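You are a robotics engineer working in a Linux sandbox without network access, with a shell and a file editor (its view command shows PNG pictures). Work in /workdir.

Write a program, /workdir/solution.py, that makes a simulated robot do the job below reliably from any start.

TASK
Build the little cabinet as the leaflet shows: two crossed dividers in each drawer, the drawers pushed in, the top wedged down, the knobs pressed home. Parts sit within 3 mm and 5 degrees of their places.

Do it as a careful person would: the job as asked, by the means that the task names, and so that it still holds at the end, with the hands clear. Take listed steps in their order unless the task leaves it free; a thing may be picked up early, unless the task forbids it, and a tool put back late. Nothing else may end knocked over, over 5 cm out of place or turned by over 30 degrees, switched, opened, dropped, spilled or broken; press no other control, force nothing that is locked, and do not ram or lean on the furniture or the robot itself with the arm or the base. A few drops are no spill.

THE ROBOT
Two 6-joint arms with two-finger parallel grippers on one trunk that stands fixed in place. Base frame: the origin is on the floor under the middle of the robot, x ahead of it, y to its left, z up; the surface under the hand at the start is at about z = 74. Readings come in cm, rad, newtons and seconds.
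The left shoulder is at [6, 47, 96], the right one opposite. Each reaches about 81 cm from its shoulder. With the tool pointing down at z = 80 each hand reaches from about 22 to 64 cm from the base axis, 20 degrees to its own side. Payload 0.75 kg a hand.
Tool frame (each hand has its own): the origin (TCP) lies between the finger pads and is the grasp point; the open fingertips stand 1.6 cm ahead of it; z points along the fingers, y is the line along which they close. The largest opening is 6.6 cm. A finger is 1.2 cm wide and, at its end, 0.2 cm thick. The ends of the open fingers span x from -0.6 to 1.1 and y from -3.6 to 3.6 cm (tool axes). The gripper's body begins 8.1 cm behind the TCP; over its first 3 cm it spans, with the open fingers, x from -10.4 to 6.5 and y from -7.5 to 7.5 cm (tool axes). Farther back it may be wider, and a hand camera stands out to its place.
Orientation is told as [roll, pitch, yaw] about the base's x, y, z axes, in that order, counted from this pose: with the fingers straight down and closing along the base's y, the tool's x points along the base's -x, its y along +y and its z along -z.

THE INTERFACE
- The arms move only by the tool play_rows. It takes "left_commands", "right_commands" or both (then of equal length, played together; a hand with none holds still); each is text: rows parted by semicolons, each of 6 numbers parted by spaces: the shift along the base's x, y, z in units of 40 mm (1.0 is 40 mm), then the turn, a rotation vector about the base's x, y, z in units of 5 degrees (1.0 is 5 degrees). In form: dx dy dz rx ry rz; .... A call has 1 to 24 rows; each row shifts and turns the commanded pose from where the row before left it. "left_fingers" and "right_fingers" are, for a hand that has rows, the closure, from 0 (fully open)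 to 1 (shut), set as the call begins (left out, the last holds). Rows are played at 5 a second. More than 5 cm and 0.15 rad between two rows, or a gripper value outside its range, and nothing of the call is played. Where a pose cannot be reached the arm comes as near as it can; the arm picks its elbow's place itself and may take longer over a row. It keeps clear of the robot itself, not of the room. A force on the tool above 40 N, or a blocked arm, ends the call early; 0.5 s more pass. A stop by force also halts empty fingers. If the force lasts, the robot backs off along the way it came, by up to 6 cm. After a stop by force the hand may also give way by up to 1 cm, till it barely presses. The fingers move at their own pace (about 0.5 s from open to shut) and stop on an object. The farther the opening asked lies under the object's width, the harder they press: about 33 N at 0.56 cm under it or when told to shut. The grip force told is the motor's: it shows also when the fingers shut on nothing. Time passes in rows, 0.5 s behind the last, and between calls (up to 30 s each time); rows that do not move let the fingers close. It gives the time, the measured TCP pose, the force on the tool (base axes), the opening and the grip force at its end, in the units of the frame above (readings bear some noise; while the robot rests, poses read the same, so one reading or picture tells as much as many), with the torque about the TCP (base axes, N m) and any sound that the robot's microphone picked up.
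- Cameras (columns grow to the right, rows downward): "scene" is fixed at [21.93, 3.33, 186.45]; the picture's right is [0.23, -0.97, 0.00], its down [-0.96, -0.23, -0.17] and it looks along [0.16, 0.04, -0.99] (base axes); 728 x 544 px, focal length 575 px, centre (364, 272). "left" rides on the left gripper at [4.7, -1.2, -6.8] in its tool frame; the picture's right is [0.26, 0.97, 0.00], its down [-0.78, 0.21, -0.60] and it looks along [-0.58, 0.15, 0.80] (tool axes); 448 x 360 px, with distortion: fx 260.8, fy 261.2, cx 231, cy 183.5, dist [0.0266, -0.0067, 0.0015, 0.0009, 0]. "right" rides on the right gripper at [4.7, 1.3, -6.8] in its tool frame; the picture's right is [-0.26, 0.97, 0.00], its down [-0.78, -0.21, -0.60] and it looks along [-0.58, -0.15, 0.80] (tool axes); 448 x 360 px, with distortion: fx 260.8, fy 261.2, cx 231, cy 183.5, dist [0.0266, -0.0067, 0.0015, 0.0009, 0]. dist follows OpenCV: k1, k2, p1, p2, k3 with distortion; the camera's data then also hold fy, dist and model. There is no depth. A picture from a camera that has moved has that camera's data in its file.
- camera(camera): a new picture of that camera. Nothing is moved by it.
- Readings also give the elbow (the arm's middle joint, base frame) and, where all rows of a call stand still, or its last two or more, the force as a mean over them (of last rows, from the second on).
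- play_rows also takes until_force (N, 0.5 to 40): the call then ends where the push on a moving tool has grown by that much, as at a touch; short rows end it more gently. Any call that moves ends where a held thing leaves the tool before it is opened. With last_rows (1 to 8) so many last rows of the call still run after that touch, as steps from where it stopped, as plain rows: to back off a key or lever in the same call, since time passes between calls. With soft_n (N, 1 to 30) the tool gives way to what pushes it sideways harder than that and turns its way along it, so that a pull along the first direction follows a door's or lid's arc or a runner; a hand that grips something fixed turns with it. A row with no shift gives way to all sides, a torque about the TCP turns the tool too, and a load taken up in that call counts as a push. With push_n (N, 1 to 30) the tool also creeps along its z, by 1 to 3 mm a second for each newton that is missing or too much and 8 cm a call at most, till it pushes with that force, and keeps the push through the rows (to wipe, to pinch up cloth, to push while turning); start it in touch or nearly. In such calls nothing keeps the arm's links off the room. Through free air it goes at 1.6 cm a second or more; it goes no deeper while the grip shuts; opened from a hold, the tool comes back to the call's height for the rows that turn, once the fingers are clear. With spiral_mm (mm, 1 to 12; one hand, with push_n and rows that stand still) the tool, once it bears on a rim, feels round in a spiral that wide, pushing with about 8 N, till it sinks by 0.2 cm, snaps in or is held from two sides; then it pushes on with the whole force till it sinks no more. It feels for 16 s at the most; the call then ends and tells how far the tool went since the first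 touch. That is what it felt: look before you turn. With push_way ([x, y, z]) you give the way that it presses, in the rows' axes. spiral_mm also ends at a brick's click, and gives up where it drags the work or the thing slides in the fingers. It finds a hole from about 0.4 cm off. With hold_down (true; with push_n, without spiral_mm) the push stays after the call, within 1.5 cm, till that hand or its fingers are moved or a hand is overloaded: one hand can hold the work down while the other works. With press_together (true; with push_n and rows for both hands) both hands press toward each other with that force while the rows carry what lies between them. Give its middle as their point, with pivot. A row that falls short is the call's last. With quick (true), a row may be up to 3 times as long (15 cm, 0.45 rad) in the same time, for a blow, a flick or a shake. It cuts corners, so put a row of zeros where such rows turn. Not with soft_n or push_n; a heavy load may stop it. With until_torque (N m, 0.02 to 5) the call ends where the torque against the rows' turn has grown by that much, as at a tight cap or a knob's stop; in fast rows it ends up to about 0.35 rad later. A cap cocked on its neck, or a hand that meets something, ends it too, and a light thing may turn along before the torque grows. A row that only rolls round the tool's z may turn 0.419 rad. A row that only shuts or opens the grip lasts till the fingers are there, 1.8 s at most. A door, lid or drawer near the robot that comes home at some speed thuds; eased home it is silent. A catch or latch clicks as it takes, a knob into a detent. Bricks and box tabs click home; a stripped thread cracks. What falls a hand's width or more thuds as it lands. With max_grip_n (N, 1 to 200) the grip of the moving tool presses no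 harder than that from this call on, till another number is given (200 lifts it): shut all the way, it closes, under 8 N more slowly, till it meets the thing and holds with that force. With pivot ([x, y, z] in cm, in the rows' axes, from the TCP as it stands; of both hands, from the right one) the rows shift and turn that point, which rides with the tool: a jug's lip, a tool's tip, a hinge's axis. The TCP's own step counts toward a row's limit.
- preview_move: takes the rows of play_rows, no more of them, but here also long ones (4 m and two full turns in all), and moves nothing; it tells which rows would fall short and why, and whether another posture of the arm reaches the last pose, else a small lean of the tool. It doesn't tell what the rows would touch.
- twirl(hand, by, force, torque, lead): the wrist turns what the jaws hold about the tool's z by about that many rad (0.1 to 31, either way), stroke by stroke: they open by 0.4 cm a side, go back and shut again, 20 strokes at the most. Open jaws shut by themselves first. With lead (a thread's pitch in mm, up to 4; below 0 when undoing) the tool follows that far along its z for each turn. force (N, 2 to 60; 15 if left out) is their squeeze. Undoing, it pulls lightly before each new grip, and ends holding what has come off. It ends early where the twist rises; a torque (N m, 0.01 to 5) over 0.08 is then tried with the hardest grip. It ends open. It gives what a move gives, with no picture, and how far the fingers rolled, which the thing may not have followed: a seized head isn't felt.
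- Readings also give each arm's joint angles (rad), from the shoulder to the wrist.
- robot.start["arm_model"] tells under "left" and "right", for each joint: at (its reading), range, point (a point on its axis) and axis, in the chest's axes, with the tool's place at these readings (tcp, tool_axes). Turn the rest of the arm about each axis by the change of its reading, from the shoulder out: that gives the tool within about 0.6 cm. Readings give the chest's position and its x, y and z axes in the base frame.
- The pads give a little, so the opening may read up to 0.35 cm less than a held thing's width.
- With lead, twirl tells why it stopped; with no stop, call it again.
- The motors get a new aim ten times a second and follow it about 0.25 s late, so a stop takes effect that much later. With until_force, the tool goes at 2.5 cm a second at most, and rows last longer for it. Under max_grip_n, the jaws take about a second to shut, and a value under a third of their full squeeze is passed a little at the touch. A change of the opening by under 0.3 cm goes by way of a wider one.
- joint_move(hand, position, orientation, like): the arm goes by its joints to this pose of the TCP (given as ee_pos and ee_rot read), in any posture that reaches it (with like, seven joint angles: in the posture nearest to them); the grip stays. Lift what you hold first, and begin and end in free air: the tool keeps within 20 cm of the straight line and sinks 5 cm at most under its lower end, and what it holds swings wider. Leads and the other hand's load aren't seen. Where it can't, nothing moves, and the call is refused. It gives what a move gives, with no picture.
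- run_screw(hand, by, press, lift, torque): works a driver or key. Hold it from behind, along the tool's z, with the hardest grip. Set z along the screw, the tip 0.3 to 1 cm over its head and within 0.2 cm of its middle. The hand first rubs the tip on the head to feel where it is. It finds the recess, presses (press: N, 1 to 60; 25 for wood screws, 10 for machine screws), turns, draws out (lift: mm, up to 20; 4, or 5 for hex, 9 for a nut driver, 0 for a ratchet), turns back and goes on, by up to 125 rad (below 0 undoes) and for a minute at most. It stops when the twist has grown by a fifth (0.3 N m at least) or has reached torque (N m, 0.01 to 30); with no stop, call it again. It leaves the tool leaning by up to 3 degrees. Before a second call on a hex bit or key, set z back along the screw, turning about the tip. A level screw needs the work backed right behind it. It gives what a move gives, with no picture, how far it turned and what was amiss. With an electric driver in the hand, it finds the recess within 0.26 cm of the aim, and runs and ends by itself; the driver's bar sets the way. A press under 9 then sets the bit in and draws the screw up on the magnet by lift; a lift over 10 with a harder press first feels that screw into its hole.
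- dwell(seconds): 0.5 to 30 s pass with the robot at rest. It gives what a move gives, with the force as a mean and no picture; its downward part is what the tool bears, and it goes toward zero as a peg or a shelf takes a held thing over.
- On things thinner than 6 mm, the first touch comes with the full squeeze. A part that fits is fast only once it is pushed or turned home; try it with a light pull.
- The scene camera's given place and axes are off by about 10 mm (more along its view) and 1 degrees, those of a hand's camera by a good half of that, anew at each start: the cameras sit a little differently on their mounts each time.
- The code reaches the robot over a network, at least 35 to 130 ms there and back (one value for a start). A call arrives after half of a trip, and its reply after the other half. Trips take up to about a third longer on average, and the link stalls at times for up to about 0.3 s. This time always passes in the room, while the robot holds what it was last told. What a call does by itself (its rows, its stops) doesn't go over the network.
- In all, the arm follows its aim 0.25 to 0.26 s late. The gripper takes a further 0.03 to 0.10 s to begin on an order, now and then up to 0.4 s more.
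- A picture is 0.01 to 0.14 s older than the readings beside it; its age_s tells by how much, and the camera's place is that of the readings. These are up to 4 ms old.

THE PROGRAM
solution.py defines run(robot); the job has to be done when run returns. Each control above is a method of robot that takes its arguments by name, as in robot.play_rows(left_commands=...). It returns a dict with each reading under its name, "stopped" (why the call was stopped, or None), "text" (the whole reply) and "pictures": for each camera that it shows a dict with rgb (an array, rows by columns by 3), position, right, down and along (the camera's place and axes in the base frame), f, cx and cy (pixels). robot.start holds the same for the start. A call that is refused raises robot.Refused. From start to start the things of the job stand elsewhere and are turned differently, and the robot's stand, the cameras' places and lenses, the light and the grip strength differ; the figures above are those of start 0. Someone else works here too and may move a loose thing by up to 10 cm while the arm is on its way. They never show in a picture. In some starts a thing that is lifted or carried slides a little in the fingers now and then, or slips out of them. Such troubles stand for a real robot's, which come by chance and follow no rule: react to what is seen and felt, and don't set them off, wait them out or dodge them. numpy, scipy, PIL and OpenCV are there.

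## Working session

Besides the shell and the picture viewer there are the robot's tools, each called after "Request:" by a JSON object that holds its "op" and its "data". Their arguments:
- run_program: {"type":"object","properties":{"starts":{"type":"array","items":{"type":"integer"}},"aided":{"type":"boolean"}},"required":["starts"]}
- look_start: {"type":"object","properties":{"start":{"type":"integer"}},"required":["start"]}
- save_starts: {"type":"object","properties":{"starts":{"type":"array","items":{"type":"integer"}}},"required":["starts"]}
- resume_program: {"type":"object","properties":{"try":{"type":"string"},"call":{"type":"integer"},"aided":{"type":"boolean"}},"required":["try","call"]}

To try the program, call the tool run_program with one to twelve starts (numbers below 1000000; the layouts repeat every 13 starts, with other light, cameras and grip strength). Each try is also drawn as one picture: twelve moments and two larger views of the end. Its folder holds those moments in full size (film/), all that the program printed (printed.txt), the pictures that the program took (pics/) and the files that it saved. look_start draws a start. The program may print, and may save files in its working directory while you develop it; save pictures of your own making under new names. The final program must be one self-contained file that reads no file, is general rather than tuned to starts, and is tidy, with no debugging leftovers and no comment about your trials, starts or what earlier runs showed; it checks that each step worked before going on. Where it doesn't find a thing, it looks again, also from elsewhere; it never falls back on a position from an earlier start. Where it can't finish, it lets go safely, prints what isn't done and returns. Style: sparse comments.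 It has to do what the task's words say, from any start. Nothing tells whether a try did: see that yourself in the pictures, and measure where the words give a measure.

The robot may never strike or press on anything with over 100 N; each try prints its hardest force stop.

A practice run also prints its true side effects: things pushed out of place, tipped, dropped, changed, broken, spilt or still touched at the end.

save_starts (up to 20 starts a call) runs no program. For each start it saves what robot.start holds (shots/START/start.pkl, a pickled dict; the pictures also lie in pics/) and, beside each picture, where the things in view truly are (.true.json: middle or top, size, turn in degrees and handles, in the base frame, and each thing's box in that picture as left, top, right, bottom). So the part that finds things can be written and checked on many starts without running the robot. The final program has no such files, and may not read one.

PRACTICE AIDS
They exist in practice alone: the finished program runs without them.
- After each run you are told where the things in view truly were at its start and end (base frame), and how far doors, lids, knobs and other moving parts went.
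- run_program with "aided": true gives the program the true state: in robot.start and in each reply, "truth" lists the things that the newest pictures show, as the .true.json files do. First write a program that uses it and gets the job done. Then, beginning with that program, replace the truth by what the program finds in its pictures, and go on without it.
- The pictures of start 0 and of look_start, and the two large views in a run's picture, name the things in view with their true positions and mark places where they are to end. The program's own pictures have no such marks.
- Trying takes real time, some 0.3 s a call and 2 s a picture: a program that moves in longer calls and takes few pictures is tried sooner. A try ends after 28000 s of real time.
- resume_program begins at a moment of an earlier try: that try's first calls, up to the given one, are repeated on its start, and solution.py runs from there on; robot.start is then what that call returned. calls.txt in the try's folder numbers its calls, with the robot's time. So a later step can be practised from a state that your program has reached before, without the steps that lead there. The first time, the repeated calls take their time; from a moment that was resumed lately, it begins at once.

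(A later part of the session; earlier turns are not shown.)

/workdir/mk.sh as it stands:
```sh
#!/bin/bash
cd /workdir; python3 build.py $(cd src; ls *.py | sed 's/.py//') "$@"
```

```bash
cd /workdir && cat src/k_hands.py src/l_job.py
```

```text
class Hands(Planner):
    """Takes parts, feels them into their seats and lets them go."""

    def unsure(self, thing, shift, turn):
        """Allows that the thing has moved, in the ways that are open to it."""
        if self.holder(thing):
            tip = inv(thing.local) @ pose(FINGER_TIP - EZ)
            covariance = spread_about(tip, (shift, 0.1 * shift, shift), (0.2 * turn, turn, 0.2 * turn))
        elif thing.parent is None:
            covariance = lying(thing.T, shift, turn)
        else:
            covariance = spread(0.5 * shift, 0.5 * turn)
        self.belief.loosen(thing, covariance)

    def confirm(self, things, *arms):
        """Looks, and widens the search till those of the things that should be in view are found."""
        places = [middle_of(thing) for thing in things]
        matches = self.look(*arms)
        if self.astray(matches, 0.3):
            self.check_scene()
            matches = self.learn(self.views)
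        for widening in ((0.4, 0.08), (1.2, 0.25), None):
            lost = [thing for thing in things if matches.get(thing, 1) < 0.5]
            if not lost:
                break
            if widening is None:
                raise Trouble(f"the {lost[0].name} is not where it was")
            for thing in lost:
                self.unsure(thing, *widening)
            matches = self.learn(self.views)
        for thing, place in zip(things, places):
            if thing.parent is None and norm(middle_of(thing) - place) > 1.5:
                raise Trouble(f"the {thing.name} has been moved")

    def holds(self, arm):
        return -0.45 < arm.gap - arm.plan.grip.width < 0.3

    def check_hold(self, arm):
        if not self.holds(arm):
            raise Trouble(f"the {arm.held.name} is not held")

    def find_in_hand(self, arm):
        """Looks at the held thing, which may have slid in the fingers; tells how far it is from the planned grip."""
        self.check_hold(arm)
        thing, start, results = arm.held, arm.held.local, []
        self.views = [self.view(arm)]
        down = arm.tool.T[2, :3] * (-1, 0, -1)
        for drop, turn in itertools.product((0, 0.6, 1.2, 1.8), (0, -0.17, 0.17)):
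            thing.local = moved(start, drop * down, turn * EY, FINGER_TIP)
            prior = spread_about(inv(thing.local) @ pose(FINGER_TIP), (0.25, 0.04, 0.25), (0.015, 0.06, 0.015))
            fit = Fit(self.views, [thing], self.things, [thing], prior, 4).search(1, 500)
            results.append((fit.score * (0.85 if drop or turn else 1), fit.overall(), thing.local, prior))
        _, match, local, prior = max(results, key=lambda result: result[0])
        thing.local = local if match > 0.5 else start
        if match <= 0.5:
            raise Trouble(f"the {thing.name} is not to be seen in the hand")
        self.belief.loosen(thing, prior / 4)
        self.learn(self.views)
        off = thing.local @ arm.plan.grip.T
        return norm(apply(off, FINGER_TIP) - FINGER_TIP) + 3 * norm(rotvec(off[:3, :3]))

    def grasp(self, thing, plan):
        arm, grip = plan.arm, plan.grip

        def target():
            return thing.T @ plan.like @ grip.T
        self.travel(arm, arm.solve(backed(target(), STAND_OFF)), grip.opening)
        for _ in range(3):
            self.unsure(thing, 0.06, 0.01)
            self.confirm([thing], arm)
            if norm(backed(target(), STAND_OFF)[:3, 3] - arm.tool.place) < 0.8:
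                break
            self.slide(arm, backed(target(), STAND_OFF))
        self.follow(arm, self.line(arm, backed(target(), STAND_OFF), backed(target(), 1), 1.0)
                    + self.line(arm, backed(target(), 1), target(), 0.5))
        self.settle(arm, target(), 0.13)
        self.rest(arm, 0, 3)
        slip = inv(arm.tool.T) @ target() @ pose(FINGER_TIP)
        thing.put(arm.tool.T @ pose(slip[:3, 3] * (1, 0, 1), rot(EY * rotvec(slip[:3, :3])[1]))
                  @ inv(grip.T @ pose(FINGER_TIP)), arm.tool)
        self.belief.reset(thing, spread_about(grip.T @ pose(FINGER_TIP), (0.1, 0.05, 0.1), (0.015, 0.02, 0.015)))
        arm.held, arm.plan = thing, plan
        self.check_hold(arm)

    def pick(self, thing, plan):
        """Takes the thing and lifts it clear; if it slides in the fingers or out of them, takes it anew."""
        arm, parent = plan.arm, thing.parent
        for tries_left in (3, 2, 1, 0):
            self.grasp(thing, plan)
            start, arm.load = thing.T, KINDS[thing.shape].mass
            arm.home = Seat(start) if parent is None else Seat(inv(parent.T) @ start, parent, RACK_DEPTH, [thing.shape.low * EZ])
            self.slide(arm, moved(arm.tool.T, LIFT * EZ), 0.6)
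            if self.holds(arm) or not tries_left:
                if self.find_in_hand(arm) < 0.6 or not tries_left:
                    return
                self.slide(arm, moved(self.carrying(arm, start), 0.1 * EZ), 0.4)
            self.release(arm, parent, start @ inv(plan.like))
            self.belief.reset(thing, spread((0.2, 0.2, 0.05), (0.02, 0.02, 0.05)))

    def release(self, arm, parent, T=None):
        thing, arm.load = arm.held, 0.0
        self.rest(arm, rows=1)
        thing.put(thing.T if T is None else T, parent)
        self.rest(arm, arm.plan.grip.parting, 1)
        arm.held = None
        self.slide(arm, backed(arm.tool.T, 4), 0.8)

    def carrying(self, arm, T):
        """The tool's pose that brings the held thing to a pose."""
        return T @ inv(arm.held.local)

    def lag(self, arm, seat):
        """How far the held thing's hindmost leading point is short of its seat, and how far the thing is beside its way."""
        off = apply(inv(seat.T) @ arm.held.T, seat.leads) - seat.leads
        along = off @ seat.own_way
        return -along.min(), off.mean(0) - along.mean() * seat.own_way

    def approach(self, arm, seat, watched=False):
        """Carries the held thing to just before its seat and lines it up by sight."""
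        self.travel(arm, arm.solve(self.carrying(arm, seat.short_by(seat.depth + HOVER, seat.entry))))
        self.unsure(seat.root, 0.05, 0.005)
        self.find_in_hand(arm)
        self.slide(arm, self.carrying(arm, seat.short_by(seat.depth + 1, seat.entry)), 0.6)
        self.confirm([arm.held, seat.parent], arm)
        if watched:
            point = apply(seat.short_by(seat.depth), seat.lead)
            own = unit(point - arm.camera.place)
            if self.observe(self.other(arm), [arm.held, seat.parent], point, liking=lambda along: -2 * abs(along @ own)):
                self.confirm([arm.held, seat.parent], self.other(arm))
                return self.arms
        return [arm]

    def review(self, arm, seat, eyes):
        """Looks after a touch, which may have turned the held thing in the fingers or shifted the work."""
        self.check_hold(arm)
        self.unsure(arm.held, 0.06, 0.05)
        self.unsure(seat.root, 0.05, 0.005)
        self.confirm([arm.held], *eyes)

    def peck(self, arm, seat, eyes, play=0.07, tries=8):
        """Dips the held thing toward its seat, each time where a hit is likeliest, till it enters."""
        errors = self.rng.standard_t(3, (300, 3)) * 0.04 * (1 - np.abs(seat.own_way))
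        odds, offset = np.ones(len(errors)), np.zeros(3)
        kinship = np.exp(-np.sum((errors[:, None] - errors) ** 2, 2) / (2 * play ** 2))

        def aim(short):
            return self.carrying(arm, seat.short_by(short, seat.entry + offset))
        for _ in range(tries):
            self.slide(arm, aim(seat.depth + 0.4), 0.5)
            self.settle(arm, aim(seat.depth + 0.4), 0.09, apply(arm.held.local, seat.lead), 2)
            self.follow(arm, self.line(arm, aim(seat.depth + 0.4), aim(seat.depth - 0.7), 0.35))
            self.review(arm, seat, eyes)
            short, beside = self.lag(arm, seat)
            if short < seat.depth - 0.3:
                return
            odds *= 1 - 0.6 * np.all(np.abs(beside - seat.entry - errors) < play, 1)
            offset = errors[np.argmax(kinship @ odds)]
            self.slide(arm, moved(arm.tool.T, -0.6 * seat.way), 0.5)
        raise Trouble(f"the {arm.held.name} does not enter")

    def drive(self, arm, seat, eyes, short=0.0, force=3.0):
        """Pushes the entered thing on along its way in stages, and rocks it where it sticks."""
        left, beside = self.lag(arm, seat)
        offset, stage, stalls = beside.clip(-0.1, 0.1) * (seat.entry == 0) + 0.5 * seat.entry, 1.2, 0

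        def aim(distance):
            return self.carrying(arm, seat.short_by(max(distance, short - 0.15), offset))
        while left > short + (0.25 if stalls > 2 else 0.12):
            if stalls > 4:
                raise Trouble(f"the {arm.held.name} sticks")
            if stalls:
                point = apply(arm.held.T, seat.lead)
                self.follow(arm, [arm.joints(moved(aim(left - 0.15 * k), self.rng.normal(0, 0.08, 3),
                                                   self.rng.normal(0, 0.01, 3), point)) for k in range(6)],
                            force=seat.way * force * stalls / 2)
            else:
                self.slide(arm, aim(left - stage), 0.5)
            wanted = min(left - short, 0.75 if stalls else stage)
            self.check_hold(arm)
            if stalls or left - self.lag(arm, seat)[0] < wanted - 0.3:
                self.review(arm, seat, eyes)
            before, left = left, self.lag(arm, seat)[0]
            stalls = 0 if before - left > max(0.6 * wanted, 0.2) else stalls + 1
            stage = 1.2 if stalls else 2.0

    def push(self, thing, seat, point, force=3.0, arms=None):
        """Pushes the thing home with the shut fingers."""
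        plan = self.plan_push(thing, seat, vec(*point), arms or self.arms)
        if plan is None:
            raise Trouble(f"no hand reaches the {thing.name} to push it")
        arm = plan.arm

        def before(distance):
            return thing.T @ pose(-distance * seat.own_way) @ plan.grip.T
        self.travel(arm, arm.solve(before(1.5)), 0)
        self.confirm([thing], arm)
        self.slide(arm, before(0.5), 0.5)
        self.settle(arm, before(0.5), 0.12)
        home = seat.short_by(-0.2) @ plan.grip.T
        self.slide(arm, home, 0.4, force=seat.way * 1.5)
        self.follow(arm, [arm.joints(home)] * 4, force=seat.way * force)
        left = -apply(inv(seat.T) @ arm.tool.T @ inv(plan.grip.T), point) @ seat.own_way + point @ seat.own_way
        thing.put(seat.short_by(max(left, 0)), seat.parent)
        self.belief.reset(thing, spread(0.05 + 0.15 * np.abs(seat.own_way), 0.01))
        self.unsure(seat.root, 0.15, 0.01)
        self.slide(arm, seat.short_by(3) @ plan.grip.T, 0.8)
        self.confirm([thing], arm)

    def insert(self, arm, seat, short=0.0, watched=False):
        """Brings the held thing into a seat and lets it go."""
        thing, eyes = arm.held, self.approach(arm, seat, watched)
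        try:
            self.peck(arm, seat, eyes)
            self.drive(arm, seat, eyes, short)
        except Trouble:
            if self.holds(arm):
                self.slide(arm, moved(arm.tool.T, (self.lag(arm, seat)[0] - seat.depth - 1) * seat.way), 0.5)
            raise
        self.release(arm, seat.parent, seat.short_by(short * (seat.way[2] > -0.5)))
        self.belief.reset(thing, spread_about(pose(seat.lead), 0.12, 0.015))
        self.confirm([thing], arm)

    def lay_down(self, arm, T):
        """Sets the held thing on the table."""
        thing, seat = arm.held, Seat(T)
        self.travel(arm, arm.solve(self.carrying(arm, seat.short_by(HOVER))))
        self.find_in_hand(arm)
        self.slide(arm, self.carrying(arm, seat.short_by(0.4)), 0.5)
        self.settle(arm, self.carrying(arm, seat.short_by(0.4)), 0.2)
        self.slide(arm, self.carrying(arm, seat.short_by(-0.2)), 0.25)
        self.release(arm, None, moved(seat.T, (thing.place - seat.place) * (1, 1, 0)))
        self.belief.reset(thing, lying(thing.T, 0.3, 0.05, 0.02, 0.002))
        self.confirm([thing], arm)

    def put_back(self, arm):
        if arm.home.parent is None:
            self.lay_down(arm, arm.home.T)
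        else:
            self.insert(arm, arm.home)

    def holder(self, thing):
        return next((arm for arm in self.arms if arm.held is thing), None)

    def mount(self, thing, seat, watched=False):
        """Takes a part to its seat, by way of another place if it must."""
        if not self.holder(thing):
            placings = self.placings(thing, seat, self.arms)
            plan = self.plan(thing, placings)
            relay = plan is None and self.plan_relay(thing, placings)
            if relay:
                self.pick(thing, relay[1])
                self.lay_down(relay[1].arm, relay[0])
                plan = self.plan(thing, placings)
            if plan is None:
                raise Trouble(f"no grip brings the {thing.name} to its place")
            self.pick(thing, plan)
        arm = self.holder(thing)
        self.insert(arm, seat, arm.plan.short, watched)

    def lose(self, arm):
        """Notes that the held thing has slipped out."""
        thing, arm.held, arm.load = arm.held, None, 0.0
        if thing.shape in RESTS:
            self.things.remove(thing)
        else:
            thing.put(flat(*middle_of(thing)[:2], 0, yaw_of(thing.T)) @ resting(thing.shape))
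            self.belief.reset(thing, lying(thing.T, 1, 0.2, 0.02, 0.002))

    def recover(self, afresh):
        """Gets a clear view after a trouble; to begin afresh, the hands put back what they hold."""
        for arm in self.arms:
            if arm.held and not self.holds(arm):
                self.lose(arm)
            if arm.held and afresh:
                self.put_back(arm)
        for arm in self.arms:
            if not arm.held:
                self.park(arm)
        if not self.check_scene():
            for arm in self.arms:
                self.park(arm)

    def attempt(self, step, *arguments):
        """Does a step; after a trouble it looks again and tries anew."""
        for count in range(6):
            try:
                if count:
                    self.recover(count % 2 == 0)
                self.check_scene()
                return step(*arguments)
            except Trouble as trouble:
                last = trouble
        raise last
BUILDING_ROOM = Shape([((-7, 8), (-10.1, 10.1), (-2.2, 17)), ((-18, 0), (-7.5, 7.5), (-0.6, 13))])


def side_seat(foot, sign):
    return Seat(pose((0, sign * SIDE_Y, 0)), foot, TENON_DEPTH, box_corners((-3, 3), (0,), (-TENON_DEPTH,)))


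def back_seat(foot):
    return Seat(pose((GROOVE_X, 0, 0)), foot, SIDE_HEIGHT, (7 * EY, -7 * EY), shorts=(0.0, 0.7, 1.4, 2.1, 2.8))


def divider_seat(drawer, shape):
    return Seat(flat(CROSSING_X, 0, DRAWER_FLOOR, QUARTER * (shape is SHORT_DIVIDER)), drawer, DRAWER_HEIGHT - DRAWER_FLOOR,
                (shape.low * EY, shape.high * EY))


def drawer_seat(foot, level):
    return Seat(pose((-0.55, 0, RUNNER_TOPS[level])), foot, 9.9, box_corners((DRAWER_HALF,), (-6.5, 6.5), (1.8,)), EX,
                (0, 0, 0.25 if level == 2 else 0.1), (0.0, 2.0, 3.0, 3.7, 4.3, 5.0))


def top_seat(foot):
    return Seat(pose((0, 0, SIDE_HEIGHT)), foot, TENON_TOP - SIDE_HEIGHT, (SIDE_Y * EY, -SIDE_Y * EY))


def wedge_seat(foot, sign):
    return Seat(flat(0, sign * SIDE_Y, SIDE_HEIGHT + TOP_THICKNESS, -sign * QUARTER), foot, 2.9, [(2.3, 0, 0.4)], EX,
                (0, 0, 0.15), (0.8, 1.2))


def knob_seat(drawer):
    return Seat(pose((-DRAWER_HALF, 0, HOLE_HEIGHT)), drawer, PEG_LENGTH, [PEG_LENGTH * EX], EX)


class Job(Hands):
    """The leaflet's steps."""

    def begin(self):
        self.find_mounts()
        for arm in self.arms:
            self.place_joints(arm, PARKED[arm.side])
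        view = self.view()
        self.find_large_parts(view)
        self.map_table(view)
        self.find_arm_errors()
        self.look(None)
        self.map_table(self.views[0])
        self.note_small_parts(self.views[0])

    def sites(self, things):
        """Poses of the foot at which there is room to build, the handiest first."""
        places = [vec(x, y, yaw * DEG) for x in np.arange(36, 53, 1.0) for y in np.arange(-6, 15, 1.0)
                  for yaw in range(-20, 21, 10)]
        poses = [flat(x, y, TABLE + FOOT_HEIGHT, yaw) for x, y, yaw in places]
        gaps = self.gaps_at(BUILDING_ROOM, poses, things)
        costs = [((x - 42) / 6) ** 2 + ((y - 1) / 5) ** 2 + ((yaw - 0.05) / 0.25) ** 2 + 4 * math.exp(-max(gap, 0) / 0.8)
                 for (x, y, yaw), gap in zip(places, gaps)]
        return [poses[k] for k in np.argsort(costs) if gaps[k] > 0.3]

    def set_foot(self):
        foot = self.the(FOOT)
        for site in self.sites(self.obstacles([foot]))[:12]:
            plan = self.plan(foot, self.placings(foot, Seat(site), self.arms))
            if plan:
                self.pick(foot, plan)
                return self.lay_down(plan.arm, site)
        raise Trouble("the foot cannot be moved to a place with room to build")

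    def set_side(self, sign):
        self.mount(self.the(SIDES[sign]), side_seat(self.the(FOOT), sign), watched=True)

    def set_back(self):
        self.mount(self.the(BACK), back_seat(self.the(FOOT)), watched=True)

    def set_divider(self, drawer, shape):
        divider = next(thing for thing in self.all_of(shape) if thing.root.shape is not DRAWER)
        self.mount(divider, divider_seat(drawer, shape))

    def set_drawer(self, drawer, level):
        seat = drawer_seat(self.the(FOOT), level)
        if drawer.parent is None or self.holder(drawer):
            self.mount(drawer, seat, watched=True)
        if norm(drawer.place - seat.place) > 0.2:
            self.push(drawer, seat, vec(-DRAWER_HALF, 0, 2.95))

    def set_top(self):
        self.mount(self.the(TOP), top_seat(self.the(FOOT)), watched=True)

    def small_part(self, shape):
        """A wedge or a knob that lies on the table."""
        for _ in range(8):
            loose = [thing for thing in self.all_of(shape) if thing.parent is None]
            if loose:
                return loose[0]
            if not self.spots:
                break
            self.identify(min(self.spots, key=lambda spot: spot.shape is not shape))
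        raise Trouble(f"no {NAMES[shape]} is to be seen")

    def set_wedge(self, sign):
        self.mount(self.small_part(WEDGE), wedge_seat(self.the(FOOT), sign), watched=True)

    def set_knob(self, drawer):
        self.mount(self.small_part(KNOB), knob_seat(drawer), watched=True)
```

```bash
cd /workdir && cat x_dev.py x3.py x4.py mock.py show.py build.py
```

```text
import pickle, os, sys, time, traceback, io, json
np.set_printoptions(precision=2, suppress=True, linewidth=200)
_G = globals()
def _names():
    N = {}
    for k, v in list(_G.items()):
        if isinstance(v, Shape) or (isinstance(v, type) and v.__module__ == Shape.__module__): N.setdefault(id(v), k)
    for k in ('SIDES', 'FINGERS'):
        for s in (1, -1): N[id(_G[k][s])] = f'{k}[{s}]'
    return N
def save_state(obj, f, robot=None):
    N = _names()
    class P(pickle.Pickler):
        def persistent_id(self, o):
            if o is robot and o is not None: return 'ROBOT'
            return N.get(id(o))
    with open(f, 'wb') as h: P(h, 4).dump(obj)
def load_state(f, robot=None):
    class U(pickle.Unpickler):
        def persistent_load(self, k): return robot if k == 'ROBOT' else eval(k, _G)
    return U(open(f, 'rb')).load()
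def _vget(self):
    d = dict(self.__dict__); d.pop('image'); d['_maps'] = {}; return d
def _vset(self, d):
    self.__dict__.update(d)
    self.image = cv2.GaussianBlur(self.rgb.astype(np.float32), (0, 0), 0.7)
    self.image *= 110 / max(50.0, float(np.percentile(self.image, 65)))
View.__getstate__, View.__setstate__ = _vget, _vset
def overlay(v, things, sc=1.4, step=4):
    im = cv2.resize(np.ascontiguousarray(v.rgb[:, :, ::-1]), None, fx=sc, fy=sc, interpolation=cv2.INTER_CUBIC)
    o = Outline(v, things, things, (), step)
    for p in (o.pixels + 0.5) * sc - 0.5: cv2.circle(im, (int(p[0] * 16), int(p[1] * 16)), 9, (255, 0, 0), -1, cv2.LINE_AA, 4)
    return im[::-1, ::-1].copy() if v.size[0] < 500 else im
def log(*a):
    with open('log.txt', 'a') as f: print(*a, file=f)
def start_number():
    try: return int(os.getcwd().split('start')[-1].split('/')[0].split('_')[0])
    except Exception: return None
_why = ['']
def _tinit(self, text): _why[0] = text; Exception.__init__(self, text)
Trouble.__init__ = _tinit
class Dev(Job):
    n = 0; looked = 0; calls = 0; t = 0.0; last = {}
    def take(self, reply):
        self.calls += 1; self.t = reply['time']; self.last = {k: v for k, v in reply.items() if k not in ('pictures', 'arm_model')}
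        txt = reply.get('text', '')
        if reply.get('stopped') or any(w in txt.lower() for w in ('sound', 'click', 'thud', 'heard')):
            log('   !!', self.calls - 1, reply.get('stopped'), [l for l in txt.splitlines() if not l.startswith(('left_', 'right_', 'chest', 'time'))])
        return super().take(reply)
    def view(self, arm=None):
        self.calls += 1
        robot = self.robot; dev = self
        class Spy:
            def camera(s, camera):
                r = robot.camera(camera=camera); dev.truth = r.get('truth') or []; return r
        self.robot = Spy()
        try: return super().view(arm)
        finally: self.robot = robot
    truth = []
    def true_of(self, x):
        key = x.name.split()[-1]; key = {'drawer': 'drawer box'}.get(key, key)
        c = [t for t in self.truth if t['name'].endswith(key) and norm(vec(*t['centre']) - middle_of(x)) < 3 and (x.shape not in (LONG_DIVIDER, SHORT_DIVIDER) or t['name'] == x.name)]
        return min(c, key=lambda t: norm(vec(*t['centre']) - middle_of(x))) if c else None
    def versus(self, x, ref):
        t, r = self.true_of(x), ref and self.true_of(ref)
        if not t: return ''
        off = vec(*t['centre']) - middle_of(x) - ((vec(*r['centre']) - middle_of(ref)) * (1, 1, 0) if r else 0)
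        z = apply(x.T, x.shape.corners)[:, 2]
        return 'TRUE-bel mm %s%s z %s/%s tilt %s' % (np.round(10 * off @ x.T[:3, :3]).astype(int), '' if r else '*', t['foot_top_z'], np.round([z.min(), z.max()], 1), t.get('tilt'))
    def say(self, *a): log('%5.0f c%-4d' % (self.t, self.calls - 1), *a)
    def learn(self, views, near=False):
        self.n += 1; t = time.process_time(); self.looked = self.calls
        keep = getattr(self, 'views', None); self.views = views
        save_state(self, f'k{self.n:03d}.pkl', self.robot)
        before = {x: x.T for x in self.things}
        m = super().learn(views, near)
        for k, v in enumerate(views):
            im = overlay(v, self.things); cv2.putText(im, f'{self.n} t={self.t:.0f}', (5, 18), 0, 0.5, (0, 255, 255), 1)
            cv2.imwrite(f'o{self.n:03d}{"abc"[k]}.jpg', im)
        who = ''.join('L' if v.frame is self.left.camera else 'R' if v.frame is self.right.camera else 'S' for v in views)
        self.say(f' look {self.n}{who} {time.process_time() - t:.1f}s', ' '.join('%s %.2f(%.1f)' % (x.name.replace(' ', '_')[:8], s, 10 * np.linalg.norm(
            apply(x.T, x.shape.corners) - apply(before[x], x.shape.corners), axis=1).max()) for x, s in m.items() if s < 0.5 or np.abs(x.T - before[x]).max() > 0.035))
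        return m
    def force(self, arm): return np.array(self.last[arm.side + '_ft_force'])
    def lag(self, arm, seat):
        s, b = super().lag(arm, seat)
        if getattr(self, 'lastlag', None) != (self.calls, self.n): self.say('   lag %.2f/%.1f' % (s, seat.depth), 'beside', np.round(10 * b, 1), 'deg', np.round(rotvec((inv(seat.T) @ arm.held.T)[:3, :3]) / DEG, 1), 'F', self.force(arm), self.versus(arm.held, seat.parent) if self.looked == self.calls else '')
        self.lastlag = (self.calls, self.n)
        return s, b
    def grasp(self, thing, plan):
        T = thing.T @ plan.like @ plan.grip.T
        self.say('GRASP', thing.name, plan.arm.side, 'cost %.2f lean %.0f short %.1f' % (plan.cost, math.acos(min(1, -T[2, 2])) / DEG, plan.short), 'tip', apply(plan.grip.T, FINGER_TIP), 'z', plan.grip.T[:3, 2], 'x', plan.grip.T[:3, 0])
        super().grasp(thing, plan)
        self.say('  closed gap', plan.arm.gap, 'grip', self.last[plan.arm.side + '_gripper_force'])
    def find_in_hand(self, arm):
        r = super().find_in_hand(arm)
        D = arm.held.local @ arm.plan.grip.T @ pose(FINGER_TIP)
        self.say('   in hand%s mm' % (' SLID' if r > 0.35 else ''), 10 * (D[:3, 3] - FINGER_TIP), 'deg', rotvec(D[:3, :3]) / DEG, 'gap', arm.gap, arm.held.name, self.versus(arm.held, None))
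        return r
    def release(self, arm, *a):
        if not self.holds(arm): self.say('SLIPPED OUT', arm.held.name, arm.gap)
        super().release(arm, *a)
    def recover(self, afresh):
        self.say('RECOVER', afresh, self.why, [a.gap for a in self.arms]); print('(%s)' % self.why, end=' ')
        self.nrec += 1
        if self.nrec > self.maxrec: raise RuntimeError('too many')
        super().recover(afresh)
    nrec = 0; maxrec = 4
    @property
    def why(self): return _why[0]
    def step(self, name, f, *a):
        t = self.t; self.say('=====', name)
        try:
            r = f(*a) if name == 'begin' else self.attempt(f, *a); print(name, '%.0f' % (self.t - t), end='; '); self.checkpoint(name); return True
        except Trouble as e:
            print(name, 'TROUBLE', e, end='; '); self.say('TROUBLE', e, [a.gap for a in self.arms]); return False
        except Exception:
            print(name, 'CRASH', traceback.format_exc()[-400:] if self.nrec <= self.maxrec else ''); log(traceback.format_exc()); return False
    def checkpoint(self, name):
        save_state(self, f'cp_{self.calls - 1:04d}_{name.replace(" ", "_")}.pkl', self.robot)
    def snap(self, arm, tag):
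        v = self.view(arm); self.views = [v]; save_state(self, f's_{tag}.pkl', self.robot)
        cv2.imwrite(f's_{tag}.jpg', overlay(v, self.things))
def dev_steps(j):
    if not hasattr(j, 'D'): j.D = sorted(j.all_of(DRAWER), key=lambda d: d.place[0])
    D = j.D
    S = [('foot', j.set_foot), ('sideL', lambda: j.set_side(1)), ('sideR', lambda: j.set_side(-1)), ('back', j.set_back)]
    S += [(f'div{k}{"ls"[i]}', lambda d=d, sh=sh: j.set_divider(d, sh)) for k, d in enumerate(D) for i, sh in enumerate((LONG_DIVIDER, SHORT_DIVIDER))]
    S += [(f'drawer{k}', lambda k=k: j.set_drawer(D[k], k)) for k in range(3)] + [('top', j.set_top)]
    S += [(f'wedge{k}', lambda k=k: j.set_wedge(k)) for k in (1, -1)] + [(f'knob{k}', lambda d=d: j.set_knob(d)) for k, d in enumerate(D)]
    return S
def run(robot):
    cfg = json.load(open('/workdir/cfg.json'))
    if cfg.get('resume'):
        j = load_state(cfg['resume'], robot); j.n = 500
    else:
        j = Dev(robot)
        if not j.step('begin', j.begin): return
    S = dev_steps(j); names = [n for n, _ in S]
    for name, f in S[names.index(cfg.get('first', 'foot')):names.index(cfg.get('last', 'knob2')) + 1]:
        if not j.step(name, f): return
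def run(robot):
    cfg = json.load(open('/workdir/cfg.json'))
    j = load_state(cfg['resume'], robot); j.n = 500
    if cfg.get('learn'): Job.learn(j, j.views)
    j.take(robot.start)
    for a in j.arms: a.aim = forward(a.side, a.command(a.q, 0))[0]
    exec(cfg['code'], dict(globals(), j=j, robot=robot))
exec(open('/workdir/dev.py').read())
KNOBS={0:[(50.6,-24),(36,-42.3),(40,13.2)],1:[(72.3,-22.4),(49,-30),(44,-42)],2:[(45,-23.5),(59.5,-33),(51.2,-41.8)],3:[(66.5,-10.5),(38.9,-38.7),(61,-31.8)],4:[(47.9,-33),(72,-30),(35,-37)],
 5:[(65,-19.7),(55.5,-22.6),(49.7,-24)],6:[(62,-38.2),(38,-40.7),(34,-48)],7:[(68.9,-32.7),(62.5,-41.5),(49,-48)],8:[(31.2,-51.8),(23.7,-3),(36.3,-46.8)],9:[(64.4,-28.6),(42.7,-33),(55,-40)],10:[(32.2,-40.2),(38,-43),(63,-15)],11:[(50,-24),(42,-33),(35,-34)],12:[(60,-24.8),(35,-32.2),(55,-35)]}
WEDGES={9:[(32.7,-47.8,5),(46.4,-49.4,9)]}
class FakeRobot:
    def __init__(s,n): s.start=start(n)
class Mock(Job):
    verbose=True
    def __init__(s,n):
        s.n=n;s.t=0;s.calls=0;s.pics=0;s.worst=9;s.trace=[]
        super().__init__(FakeRobot(n))
    def place_joints(s,arm,T):
        arm.q=inverse(arm.side,T);arm.refresh();s.t+=2
    def follow(s,arm,qs,gap=None,force=(0,0,0)):
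        s.t+=0.2*len(qs)+0.6;s.calls+=1
        if gap is not None:
            arm.gap=gap if gap>0 else s._w
        arm.q=np.array(qs[-1]);arm.refresh()
    def tell(s,what,thing,plan,T):
        if s.verbose: print('    %s %s %s cost %.2f lean %.0f short %.1f'%(what,thing.name,plan.arm.side,plan.cost,math.acos(min(1,-T[2,2]))/DEG,plan.short),'tip',apply(plan.grip.T,FINGER_TIP).round(1),'z',plan.grip.T[:3,2].round(1),'x',plan.grip.T[:3,0].round(1))
        s.trace.append((what+thing.name,plan.arm.side[0],plan.cost))
    def grasp(s,thing,plan):
        s._w=plan.grip.width;s.tell('',thing,plan,thing.T@plan.like@plan.grip.T)
        super().grasp(thing,plan);s._w=0
    def plan_push(s,thing,*a):
        plan=super().plan_push(thing,*a)
        if plan: s.tell('push',thing,plan,thing.T@plan.grip.T)
        return plan
    def find_in_hand(s,arm): return 0
    def look(s,*arms):
        s.pics+=len(arms);s.views=[];return {t:1.0 for t in s.things}
    def setup(s):
        for arm in s.arms: s.place_joints(arm,PARKED[arm.side])
        n=s.n;W=[]
        for t in truth(n):
            x,y,z=t['centre'];a=(t['yaw']+90)*DEG;nm=t['name']
            M=None
            if nm=='cabinet foot': M=[part(FOOT)]
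            if nm=='cabinet top': M=[part(TOP)]
            if nm=='drawer box': M=[part(DRAWER)]
            if nm=='tusk wedge': W.append((x,y,t['yaw']))
            if nm=='cabinet back':
                M=panel_rack();y+=6.2;a=0;s.add(part(KNOB_BLOCK,flat(x-15,y-16.5,74)),spread(0.1,0.01))
            if M:
                M[0].local=flat(x,y,0,a)@M[0].local
                for m in M: s.add(m,spread(0.1,0.01))
        for x,y,a in WEDGES.get(n,W): s.add(part(WEDGE,flat(x,y,74,(a+180)*DEG)),spread(0.1,0.01))
        for x,y in KNOBS[n]: s.add(part(KNOB,flat(x,y,0)@RESTS[KNOB][0]),spread(0.1,0.01))
        x,y,z=[t for t in truth(n) if t['name']=='long divider'][0]['centre']
        M=divider_rack();M[0].local=flat(x+11.22,y,74)
        for m in M: s.add(m,spread(0.1,0.01))
        R=s.the(PANEL_RACK).place;edge=R[0]-27.3
        s.table=(FIELD[...,0]>edge)&(FIELD[...,1]>-45)&(FIELD[...,0]<75)
        s.fixtures.append(Frame(np.eye(4),None,Shape(pieces=[[(x+0.25*r,y+R[1]+13.5,74+r) for x,y in((R[0]+19,7),(R[0]+19,50),(90,7),(90,50)) for r in(0,30)]])))
    def steps(m):
        D=sorted(m.all_of(DRAWER),key=lambda d:d.place[0])
        steps=[('foot',m.set_foot),('sideL',lambda:m.set_side(1)),('sideR',lambda:m.set_side(-1)),('back',m.set_back)]
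        steps+=[('div',lambda d=d,sh=sh:m.set_divider(d,sh)) for d in D for sh in(LONG_DIVIDER,SHORT_DIVIDER)]
        steps+=[('drawer',lambda k=k:m.set_drawer(D[k],k)) for k in range(3)]+[('top',m.set_top)]
        steps+=[('wedge',lambda k=k:m.set_wedge(k)) for k in (1,-1)]+[('knob',lambda d=d:m.set_knob(d)) for d in D]
        return steps
if __name__=='__main__':
  Mock.verbose='-q' not in sys.argv
  for n in [int(a) for a in sys.argv[1:] if a.isdigit()]:
    m=Mock(n);m.setup();t00=time.time()
    for name,f in m.steps():
        t=time.time();t0=m.t
        try: f()
        except Trouble as e: print('  !!',name,e);break
        if m.verbose: print('  ',name,'cpu %.1f sim %.0f'%(time.time()-t,m.t-t0))
    F=m.the(FOOT);print(n,'site',F.place[:2].round(0),round(yaw_of(F.T)/DEG),'sim %.0f cpu %.0f'%(m.t,time.time()-t00),' '.join('%s:%s%.1f'%(a.replace(' ','')[:5],b,c) for a,b,c in m.trace))
import sys,cv2,numpy as np,glob
d=sys.argv[1];cols=int(sys.argv[2]);ims=[]
for n in sys.argv[3:]:
    fs=sorted(glob.glob(f'{d}/o{int(n):03d}*.jpg')) if n.isdigit() else sorted(glob.glob(f'{d}/{n}'))
    for f in fs: ims.append(cv2.resize(cv2.imread(f),(627,504)))
while len(ims)%cols: ims.append(ims[0]*0)
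cv2.imwrite('/workdir/v/a.png',np.vstack([np.hstack(ims[i:i+cols]) for i in range(0,len(ims),cols)]))
import sys
files=sys.argv[1:]
out='\n\n'.join(open(f if f.endswith('.py') else f'/workdir/src/{f}.py').read().strip('\n')+'\n' for f in files)
open('/workdir/solution.py','w').write(out)
compile(out,'solution.py','exec')
print(len(out.splitlines()),'lines')
```

View /workdir/start0/pics/000_scene.png

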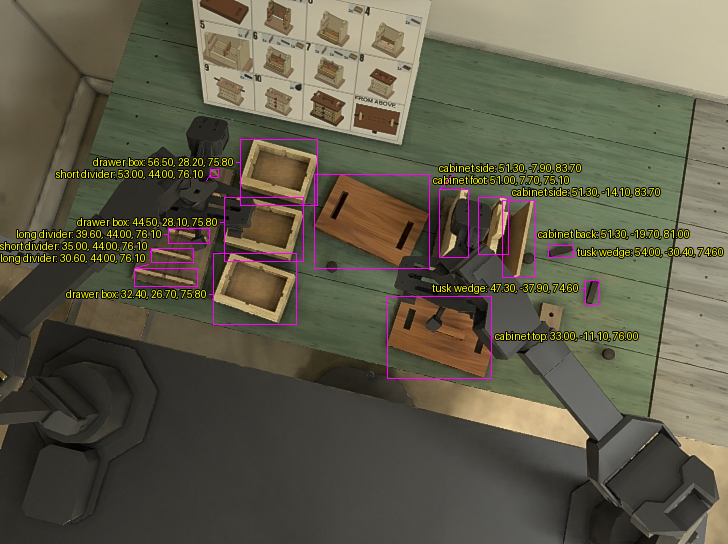

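```bash
cd /workdir && ls runs | tail -12; ls runs/017_start2/cp_*; grep -n -A60 '===== div0l' runs/018_start8/log.txt | cut -c1-200 | head -70
```

```text
011_start9
012_start2
012_start4
013_start4
014_start4
015_start2
015_start4
015_start8
016_start2
017_start2
017_start8
018_start8
runs/017_start2/cp_0029_begin.pkl
runs/017_start2/cp_0045_foot.pkl
runs/017_start2/cp_0074_sideL.pkl
runs/017_start2/cp_0095_sideR.pkl
runs/017_start2/cp_0133_back.pkl
runs/017_start2/cp_0157_div0l.pkl
runs/017_start2/cp_0182_div0s.pkl
runs/017_start2/cp_0205_div1l.pkl
runs/017_start2/cp_0229_div1s.pkl
runs/017_start2/cp_0252_div2l.pkl
runs/017_start2/cp_0275_div2s.pkl
runs/017_start2/cp_0310_drawer0.pkl
runs/017_start2/cp_0348_drawer1.pkl
runs/017_start2/cp_0379_drawer2.pkl
runs/017_start2/cp_0408_top.pkl
1:  230 c134  ===== div0l
2-  230 c135   look 501S 0.2s 
3-  230 c135  GRASP long divider left cost 1.01 lean 0 short 0.0 tip [ 0.  -1.5  1.4] z [ 0.  0. -1.] x [-0.  1.  0.]
4-  239 c138   look 502L 0.1s 
5-  242 c140    closed gap 0.49 grip 32.9
6-  243 c142   look 503L 0.2s 
7-  243 c142     in hand mm [ 0.22  0.11 -0.3 ] deg [-0.43 -0.62  0.37] gap 0.49 long divider TRUE-bel mm [1 0 0]* z [77.2, 80.3]/[77.1 80.3] tilt 0
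8-  247 c144   look 504L 0.1s 
9-  247 c144     in hand mm [ 0.15  0.07 -0.28] deg [-0.41 -0.74  0.43] gap 0.49 long divider TRUE-bel mm [-1  0  1]* z [80.1, 83.1]/[80. 83.] tilt 0
10-  249 c146   look 505L 0.1s 
11-  252 c150   look 506L 0.1s 
12-  252 c150     lag 2.40/3.0 beside [ 0.8 -0.3  0. ] deg [-1.  -0.2 -0.3] F [-0.2 -0.6  1.2] TRUE-bel mm [0 1 0] z [76.8, 80.0]/[76.7 80. ] tilt 1
13-  254 c151     lag 1.32/3.0 beside [ 1.2 -1.3  0. ] deg [-0.2 -0.1 -0.4] F [-1.6  2.7  1.1] 
14-  255 c152     lag -0.07/3.0 beside [ 1.8 -0.4  0. ] deg [ 0.2  0.  -0. ] F [0.5 0.3 1.3] 
15-  259 c156   look 507L 0.2s long_div 0.73(1.4)
16-  259 c156  ===== div0s
17-  259 c157   look 508S 0.2s 
18-  259 c157  GRASP short divider left cost 0.87 lean 0 short 0.0 tip [ 0.  -1.8  1.4] z [ 0.  0. -1.] x [-0.  1.  0.]
19-  262 c159   look 509L 0.1s 
20-  265 c161    closed gap 0.48 grip 33.0
21-  267 c163   look 510L 0.1s 
22-  267 c163     in hand mm [ 0.35  0.08 -0.92] deg [ 0.28 -0.85 -0.  ] gap 0.48 short divider TRUE-bel mm [1 0 0]* z [77.2, 80.2]/[77.1 80.3] tilt 0
23-  273 c165   look 511L 0.2s drawer 0.74(0.8) long_div 0.74(0.8)
24-  273 c165     in hand mm [0.71 0.17 1.29] deg [-0.23 -1.2   0.2 ] gap 0.48 short divider TRUE-bel mm [0 1 3]* z [80.1, 83.2]/[79.9 82.9] tilt 1
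25-  274 c167   look 512L 0.1s long_div 0.75(1.0) long_div 0.48(0.1)
26-  278 c172   look 513L 0.4s short_di 0.81(1.0) long_div 0.21(0.0)
27-  278 c172     lag 2.71/3.0 beside [-0.6 -2.3  0. ] deg [-1.1  0.2  0.1] F [ 0.2  2.6 11.6] TRUE-bel mm [-1  0  3] z [77.5, 80.6]/[77.1 80.3] tilt 1
28-  280 c173     lag 2.58/3.0 beside [-2.  -3.5  0. ] deg [-0.5  0.6  0.2] F [-8.4 10.1 26.2] 
29-  280 c174   look 514L 0.4s drawer 0.78(1.2) long_div 0.71(1.3) short_di 0.83(1.3) long_div 0.14(0.0)
30-  280 c174     lag 2.59/3.0 beside [-0.7 -2.7  0. ] deg [-1.6  0.2  0.3] F [-8.4 10.1 26.2] TRUE-bel mm [0 1 5] z [77.4, 80.5]/[76.9 80.1] tilt 1
31-  282 c176   look 515L 0.2s drawer 0.75(1.9) long_div 0.71(1.9)
32-  282 c176     lag 1.88/3.0 beside [-0.  -0.9  0. ] deg [-0.   0.6 -0.7] F [ 0.8 -1.2  0.5] TRUE-bel mm [0 0 4] z [76.7, 80.0]/[76.4 79.4] tilt 3
33-  284 c177     lag -0.05/3.0 beside [-1.1 -1.8  0. ] deg [ 0.   0.1 -0.1] F [-2.3  2.1  0.9] 
34-  288 c181   look 516L 0.4s drawer 0.58(0.7) divider_ 0.34(0.4) long_div 0.76(0.7) short_di 0.76(1.3) long_div 0.26(0.3)
```

```bash
cd /workdir && echo '{"resume":"/workdir/runs/017_start2/cp_0408_top.pkl","first":"wedge1","last":"wedge-1"}' > cfg.json && ./mk.sh x_dev.py x3.py && cat dev.py | head -60
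```

```text
2178 lines
import pickle,json,glob,sys,os,time
import numpy as np
np.set_printoptions(precision=3,suppress=True,linewidth=170)
for _f in sorted(glob.glob('/workdir/src/*.py')):
    exec(compile(open(_f).read(),_f,'exec'))
def loadpic(f):
    f=f.replace('.png','')
    p=json.load(open(f+'.json'));p['rgb']=cv2.imread(f+'.png')[:,:,::-1].copy();return p
def start(s): return pickle.load(open(f'/workdir/shots/{s}/start.pkl','rb'))
def truth(s):
    seen={}
    for c in ['scene','left','right']:
        for t in json.load(open(f'/workdir/shots/{s}/pics/000_{c}.true.json'))['things']: seen[(t['name'],tuple(t['centre']))]=t
    return [seen[k] for k in sorted(seen)]
def draw(v,shown,things=None,sc=1.4,step=4,col=(255,0,0)):
    im=cv2.resize(np.ascontiguousarray(v.rgb[:,:,::-1]),None,fx=sc,fy=sc,interpolation=cv2.INTER_CUBIC)
    o=Outline(v,shown,shown if things is None else things,(),step)
    for p in (o.pixels+0.5)*sc-0.5: cv2.circle(im,(int(p[0]*16),int(p[1]*16)),10,col,-1,cv2.LINE_AA,4)
    return im[::-1,::-1].copy() if v.size[0]<500 else im
def grid(ims,cols,out='/workdir/v/a.png'):
    ims=list(ims)
    while len(ims)%cols: ims.append(ims[0]*0)
    cv2.imwrite(out,np.vstack([np.hstack(ims[i:i+cols]) for i in range(0,len(ims),cols)]))
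def label(im,t):
    cv2.putText(im,str(t),(5,18),0,0.5,(0,255,255),1);return im
def true_world(s):
    W=[];tr=truth(s)
    for t in tr:
        x,y,z=t['centre'];a=(t['yaw']+90)*DEG;n=t['name']
        if n=='cabinet foot': W.append(Frame(flat(x,y,76.2,a),None,FOOT,'foot'))
        if n=='cabinet top': W.append(Frame(flat(x,y,74,a),None,TOP,'top'))
        if n=='drawer box': W.append(Frame(flat(x,y,74,a),None,DRAWER,'drawer'))
        if n=='cabinet back':
            R=Frame(flat(x,y+6.2,74),None,PANEL_RACK,'rack');W.append(R)
            W+=[Frame(pose((0,6,2.2)),R,SIDES[1],'sideL'),Frame(pose((0,-1,2.2)),R,SIDES[-1],'sideR'),Frame(pose((0,-6.0,0.55),rot(EX*0.037)@rot(EZ*-math.pi/2)),R,BACK,'back')]
    x,y,z=[t for t in tr if t['name']=='long divider'][0]['centre']
    R=Frame(flat(x+11.22,y,74),None,DIVIDER_RACK,'drack');W.append(R)
    W+=[Frame(pose((-11.22+4.5*i,0,0.6)),R,(LONG_DIVIDER,SHORT_DIVIDER)[i%2],'div') for i in range(6)]
    return W
def scatter(x,y,title='',w=300,h=220,c=None,yl=None,line=False):
    im=np.full((h,w,3),255,np.uint8);x=np.array(x,float);y=np.array(y,float)
    x0,x1=x.min(),x.max()+1e-9;y0,y1=yl or (y.min(),y.max()+1e-9)
    P=np.c_[10+(x-x0)/(x1-x0)*(w-20),h-20-(y-y0)/(y1-y0)*(h-40)].astype(int)
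    col=np.zeros((len(x),3)) if c is None else cv2.applyColorMap((255*(np.array(c,float)-np.min(c))/(np.ptp(np.array(c,float))+1e-9)).astype(np.uint8)[:,None],cv2.COLORMAP_JET)[:,0]
    for p,k in zip(P,col): cv2.circle(im,tuple(map(int,p)),2,tuple(map(int,k)),-1)
    if line: cv2.polylines(im,[P.astype(np.int32)],False,(0,0,0))
    cv2.putText(im,f'{title} y[{y0:.3g},{y1:.3g}]',(3,12),0,0.4,(0,0,200),1);cv2.putText(im,f'x[{x0:.3g},{x1:.3g}]',(3,h-4),0,0.4,(0,0,200),1)
    cv2.rectangle(im,(0,0),(w-1,h-1),(150,150,150));return im
exec(open('/workdir/x_dev.py').read())
def crop(v,p,half=30,sc=10,things=(),gamma=0.55,step=1.5):
    c=np.round(v.project(np.array(p,float))).astype(int)
    M=np.array([[sc,0,(half-c[0]+0.5)*sc-0.5],[0,sc,(half-c[1]+0.5)*sc-0.5]],float)
    im=cv2.warpAffine(np.ascontiguousarray(v.rgb[:,:,::-1]),M,(int(2*half*sc),)*2,flags=cv2.INTER_CUBIC)
    im=(255*(im/255.)**gamma).astype(np.uint8)
    if things:
        o=Outline(v,things,things,(),step)
        for q in o.pixels@M[:,:2].T+M[:,2]: cv2.circle(im,(int(q[0]*16),int(q[1]*16)),16,(255,0,0),-1,cv2.LINE_AA,4)
    return im[::-1,::-1].copy()
```

Request:
{"op": "resume_program", "data": {"try": "017_start2", "call": 408, "aided": true}}

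```text
start 2: the program ran to its end; ended at 735 s after 52 calls; force stops 0; side effects: none; picture: runs/019_start2/film.png
truly, at the start (base frame, cm): cabinet foot middle [45.1, 6.9, 75.1], turned -82.0 degrees; cabinet side middle [51.3, -7.9, 83.7], turned -90.0 degrees; cabinet side middle [51.3, -14.1, 83.7], turned -90.0 degrees; cabinet back middle [51.3, -19.7, 81.0], turned 0.0 degrees; cabinet top middle [34.2, -15.9, 76.0], turned -87.0 degrees; tusk wedge middle [62.3, -24.1, 74.6], turned 17.0 degrees; tusk wedge middle [62.6, 10.8, 74.6], turned -61.0 degrees; drawer box middle [31.8, 26.3, 75.8], turned -81.0 degrees; long divider middle [30.6, 44.0, 76.1], turned -90.0 degrees; short divider middle [35.0, 44.0, 76.1], turned -90.0 degrees; drawer box middle [44.8, 25.9, 75.8], turned -86.0 degrees; long divider middle [39.6, 44.0, 76.1], turned -90.0 degrees; short divider middle [44.0, 44.0, 76.1], turned -90.0 degrees; drawer box middle [60.5, 27.6, 75.8], turned -91.0 degrees; long divider middle [48.6, 44.0, 76.1], turned -90.0 degrees; drawer knob middle [51.2, -41.8, 75.5], turned -105.0 degrees
truly, at the end (base frame, cm): cabinet foot middle [42.3, 6.8, 75.1], turned -91.0 degrees; cabinet side middle [42.4, 13.7, 83.7], turned -91.0 degrees; cabinet side middle [42.2, -0.1, 83.7], turned -91.0 degrees; cabinet top middle [42.3, 6.8, 91.2], turned -91.0 degrees; tusk wedge middle [62.3, -24.1, 74.6], turned 17.0 degrees; tusk wedge middle [62.1, 9.9, 74.6], turned -11.0 degrees; drawer box middle [41.8, 6.8, 78.0], turned -91.0 degrees; drawer box middle [41.8, 6.9, 82.6], turned -91.0 degrees; drawer box middle [41.7, 6.8, 87.2], turned -91.0 degrees; drawer knob middle [51.2, -41.8, 75.5], turned -105.0 degrees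; drawer knob middle [58.7, -33.0, 75.5], turned 81.0 degrees; drawer knob middle [44.1, -23.2, 75.5], turned -163.0 degrees; leaflet middle [79.9, 29.6, 87.3], turned -87.0 degrees; small frame middle [35.3, -83.0, 76.3], turned -90.0 degrees
(the wedge is not where it was) (the wedge is not where it was) (the wedge is not where it was) (the wedge is not where it was) (the wedge is not where it was) wedge1 CRASH
```

```bash
cd /workdir && cut -c1-220 runs/019_start2/log.txt | head -70
```

```text
  620 c408  ===== wedge1
  620 c409   look 501S 0.1s 
  632 c412   look 502L 0.0s 
  632 c412   look 503L 0.0s 
  632 c412  GRASP wedge left cost 7.65 lean 27 short 1.2 tip [-1.5   0.    0.47] z [-0.45  0.   -0.89] x [ 0.89  0.   -0.45]
  643 c415   look 504L 0.1s 
  647 c418    closed gap 1.1 grip 31.4
  648 c420   look 505L 0.1s 
  648 c420     in hand SLID mm [ 3.66  0.26 -2.43] deg [-0.67  3.06 -0.31] gap 1.1 wedge TRUE-bel mm [-3  1  1]* z [77.5, 79.1]/[77.4 78.7] tilt 3
  656 c424  GRASP wedge left cost 7.65 lean 27 short 1.2 tip [-1.5   0.    0.47] z [-0.45  0.   -0.89] x [ 0.89  0.   -0.45]
  657 c426   look 506L 0.1s wedge 0.00(0.0)
  657 c426   look 507L 0.1s wedge 0.00(0.0)
  657 c426   look 508L 0.1s wedge 0.61(16.2)
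  659 c428   look 509L 0.0s 
  663 c430    closed gap 1.1 grip 31.2
  664 c432   look 510L 0.1s 
  664 c432     in hand SLID mm [ 2.81  0.36 -2.39] deg [-0.22  5.89  0.66] gap 1.1 wedge TRUE-bel mm [-2  3  1]* z [76.7, 78.5]/[76.7 78. ] tilt 5
  671 c436  GRASP wedge left cost 7.65 lean 27 short 1.2 tip [-1.5   0.    0.47] z [-0.45  0.   -0.89] x [ 0.89  0.   -0.45]
  673 c438   look 511L 0.1s wedge 0.00(0.0)
  673 c438   look 512L 0.1s wedge 0.00(0.0)
  673 c438   look 513L 0.1s wedge 0.00(0.0)
  673 c438  RECOVER False the wedge is not where it was [2.8, 2.66]
  686 c442   look 514S 0.3s wedge 0.48(12.8)
  686 c443   look 515S 0.1s wedge 0.46(0.4)
  686 c443  GRASP wedge left cost 6.51 lean 27 short 1.2 tip [-1.5   0.    0.47] z [-0.45  0.   -0.89] x [ 0.89  0.   -0.45]
  692 c445   look 516L 0.1s wedge 0.00(0.0)
  692 c445   look 517L 0.1s wedge 0.00(0.0)
  692 c445   look 518L 0.1s wedge 0.00(0.0)
  692 c445  RECOVER True the wedge is not where it was [2.8, 2.66]
  698 c447   look 519S 0.3s wedge 0.44(0.7)
  698 c448   look 520S 0.1s wedge 0.46(0.5)
  698 c448  GRASP wedge left cost 6.43 lean 27 short 1.2 tip [-1.5   0.    0.47] z [-0.45  0.   -0.89] x [ 0.89  0.   -0.45]
  704 c450   look 521L 0.1s wedge 0.00(0.0)
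  704 c450   look 522L 0.2s wedge 0.00(0.0)
  704 c450   look 523L 0.1s wedge 0.00(0.0)
  704 c450  RECOVER False the wedge is not where it was [2.8, 2.66]
  709 c452   look 524S 0.3s wedge 0.49(1.2)
  709 c453   look 525S 0.1s wedge 0.48(0.2)
  709 c453  GRASP wedge left cost 5.27 lean 27 short 1.2 tip [-1.5   0.    0.47] z [-0.45  0.   -0.89] x [ 0.89  0.   -0.45]
  715 c455   look 526L 0.1s wedge 0.18(0.0)
  715 c455   look 527L 0.2s wedge 0.22(0.0)
  715 c455   look 528L 0.2s wedge 0.20(0.0)
  715 c455  RECOVER True the wedge is not where it was [2.8, 2.66]
  721 c457   look 529S 0.3s wedge 0.50(5.0)
  721 c458   look 530S 0.1s wedge 0.46(0.4)
  721 c458  GRASP wedge left cost 5.25 lean 27 short 0.0 tip [0.   0.   0.47] z [-0.45  0.   -0.89] x [ 0.89  0.   -0.45]
  735 c460   look 531L 0.1s wedge 0.18(0.0)
  735 c460   look 532L 0.2s wedge 0.21(0.0)
  735 c460   look 533L 0.1s wedge 0.17(0.0)
  735 c460  RECOVER False the wedge is not where it was [2.8, 2.66]
Traceback (most recent call last):
  File "solution.py", line 2149, in step
    r = f(*a) if name == 'begin' else self.attempt(f, *a); print(name, '%.0f' % (self.t - t), end='; '); self.checkpoint(name); return True
                                      ~~~~~~~~~~~~^^^^^^^
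  File "solution.py", line 1922, in attempt
    self.recover(count % 2 == 0)
    ~~~~~~~~~~~~^^^^^^^^^^^^^^^^
  File "solution.py", line 2141, in recover
    if self.nrec > self.maxrec: raise RuntimeError('too many')
                                ^^^^^^^^^^^^^^^^^^^^^^^^^^^^^^
RuntimeError: too many
```

```bash
cd /workdir && python3 show.py runs/019_start2 3 503 504 505 506 508 510
```

```text
(no output)
```

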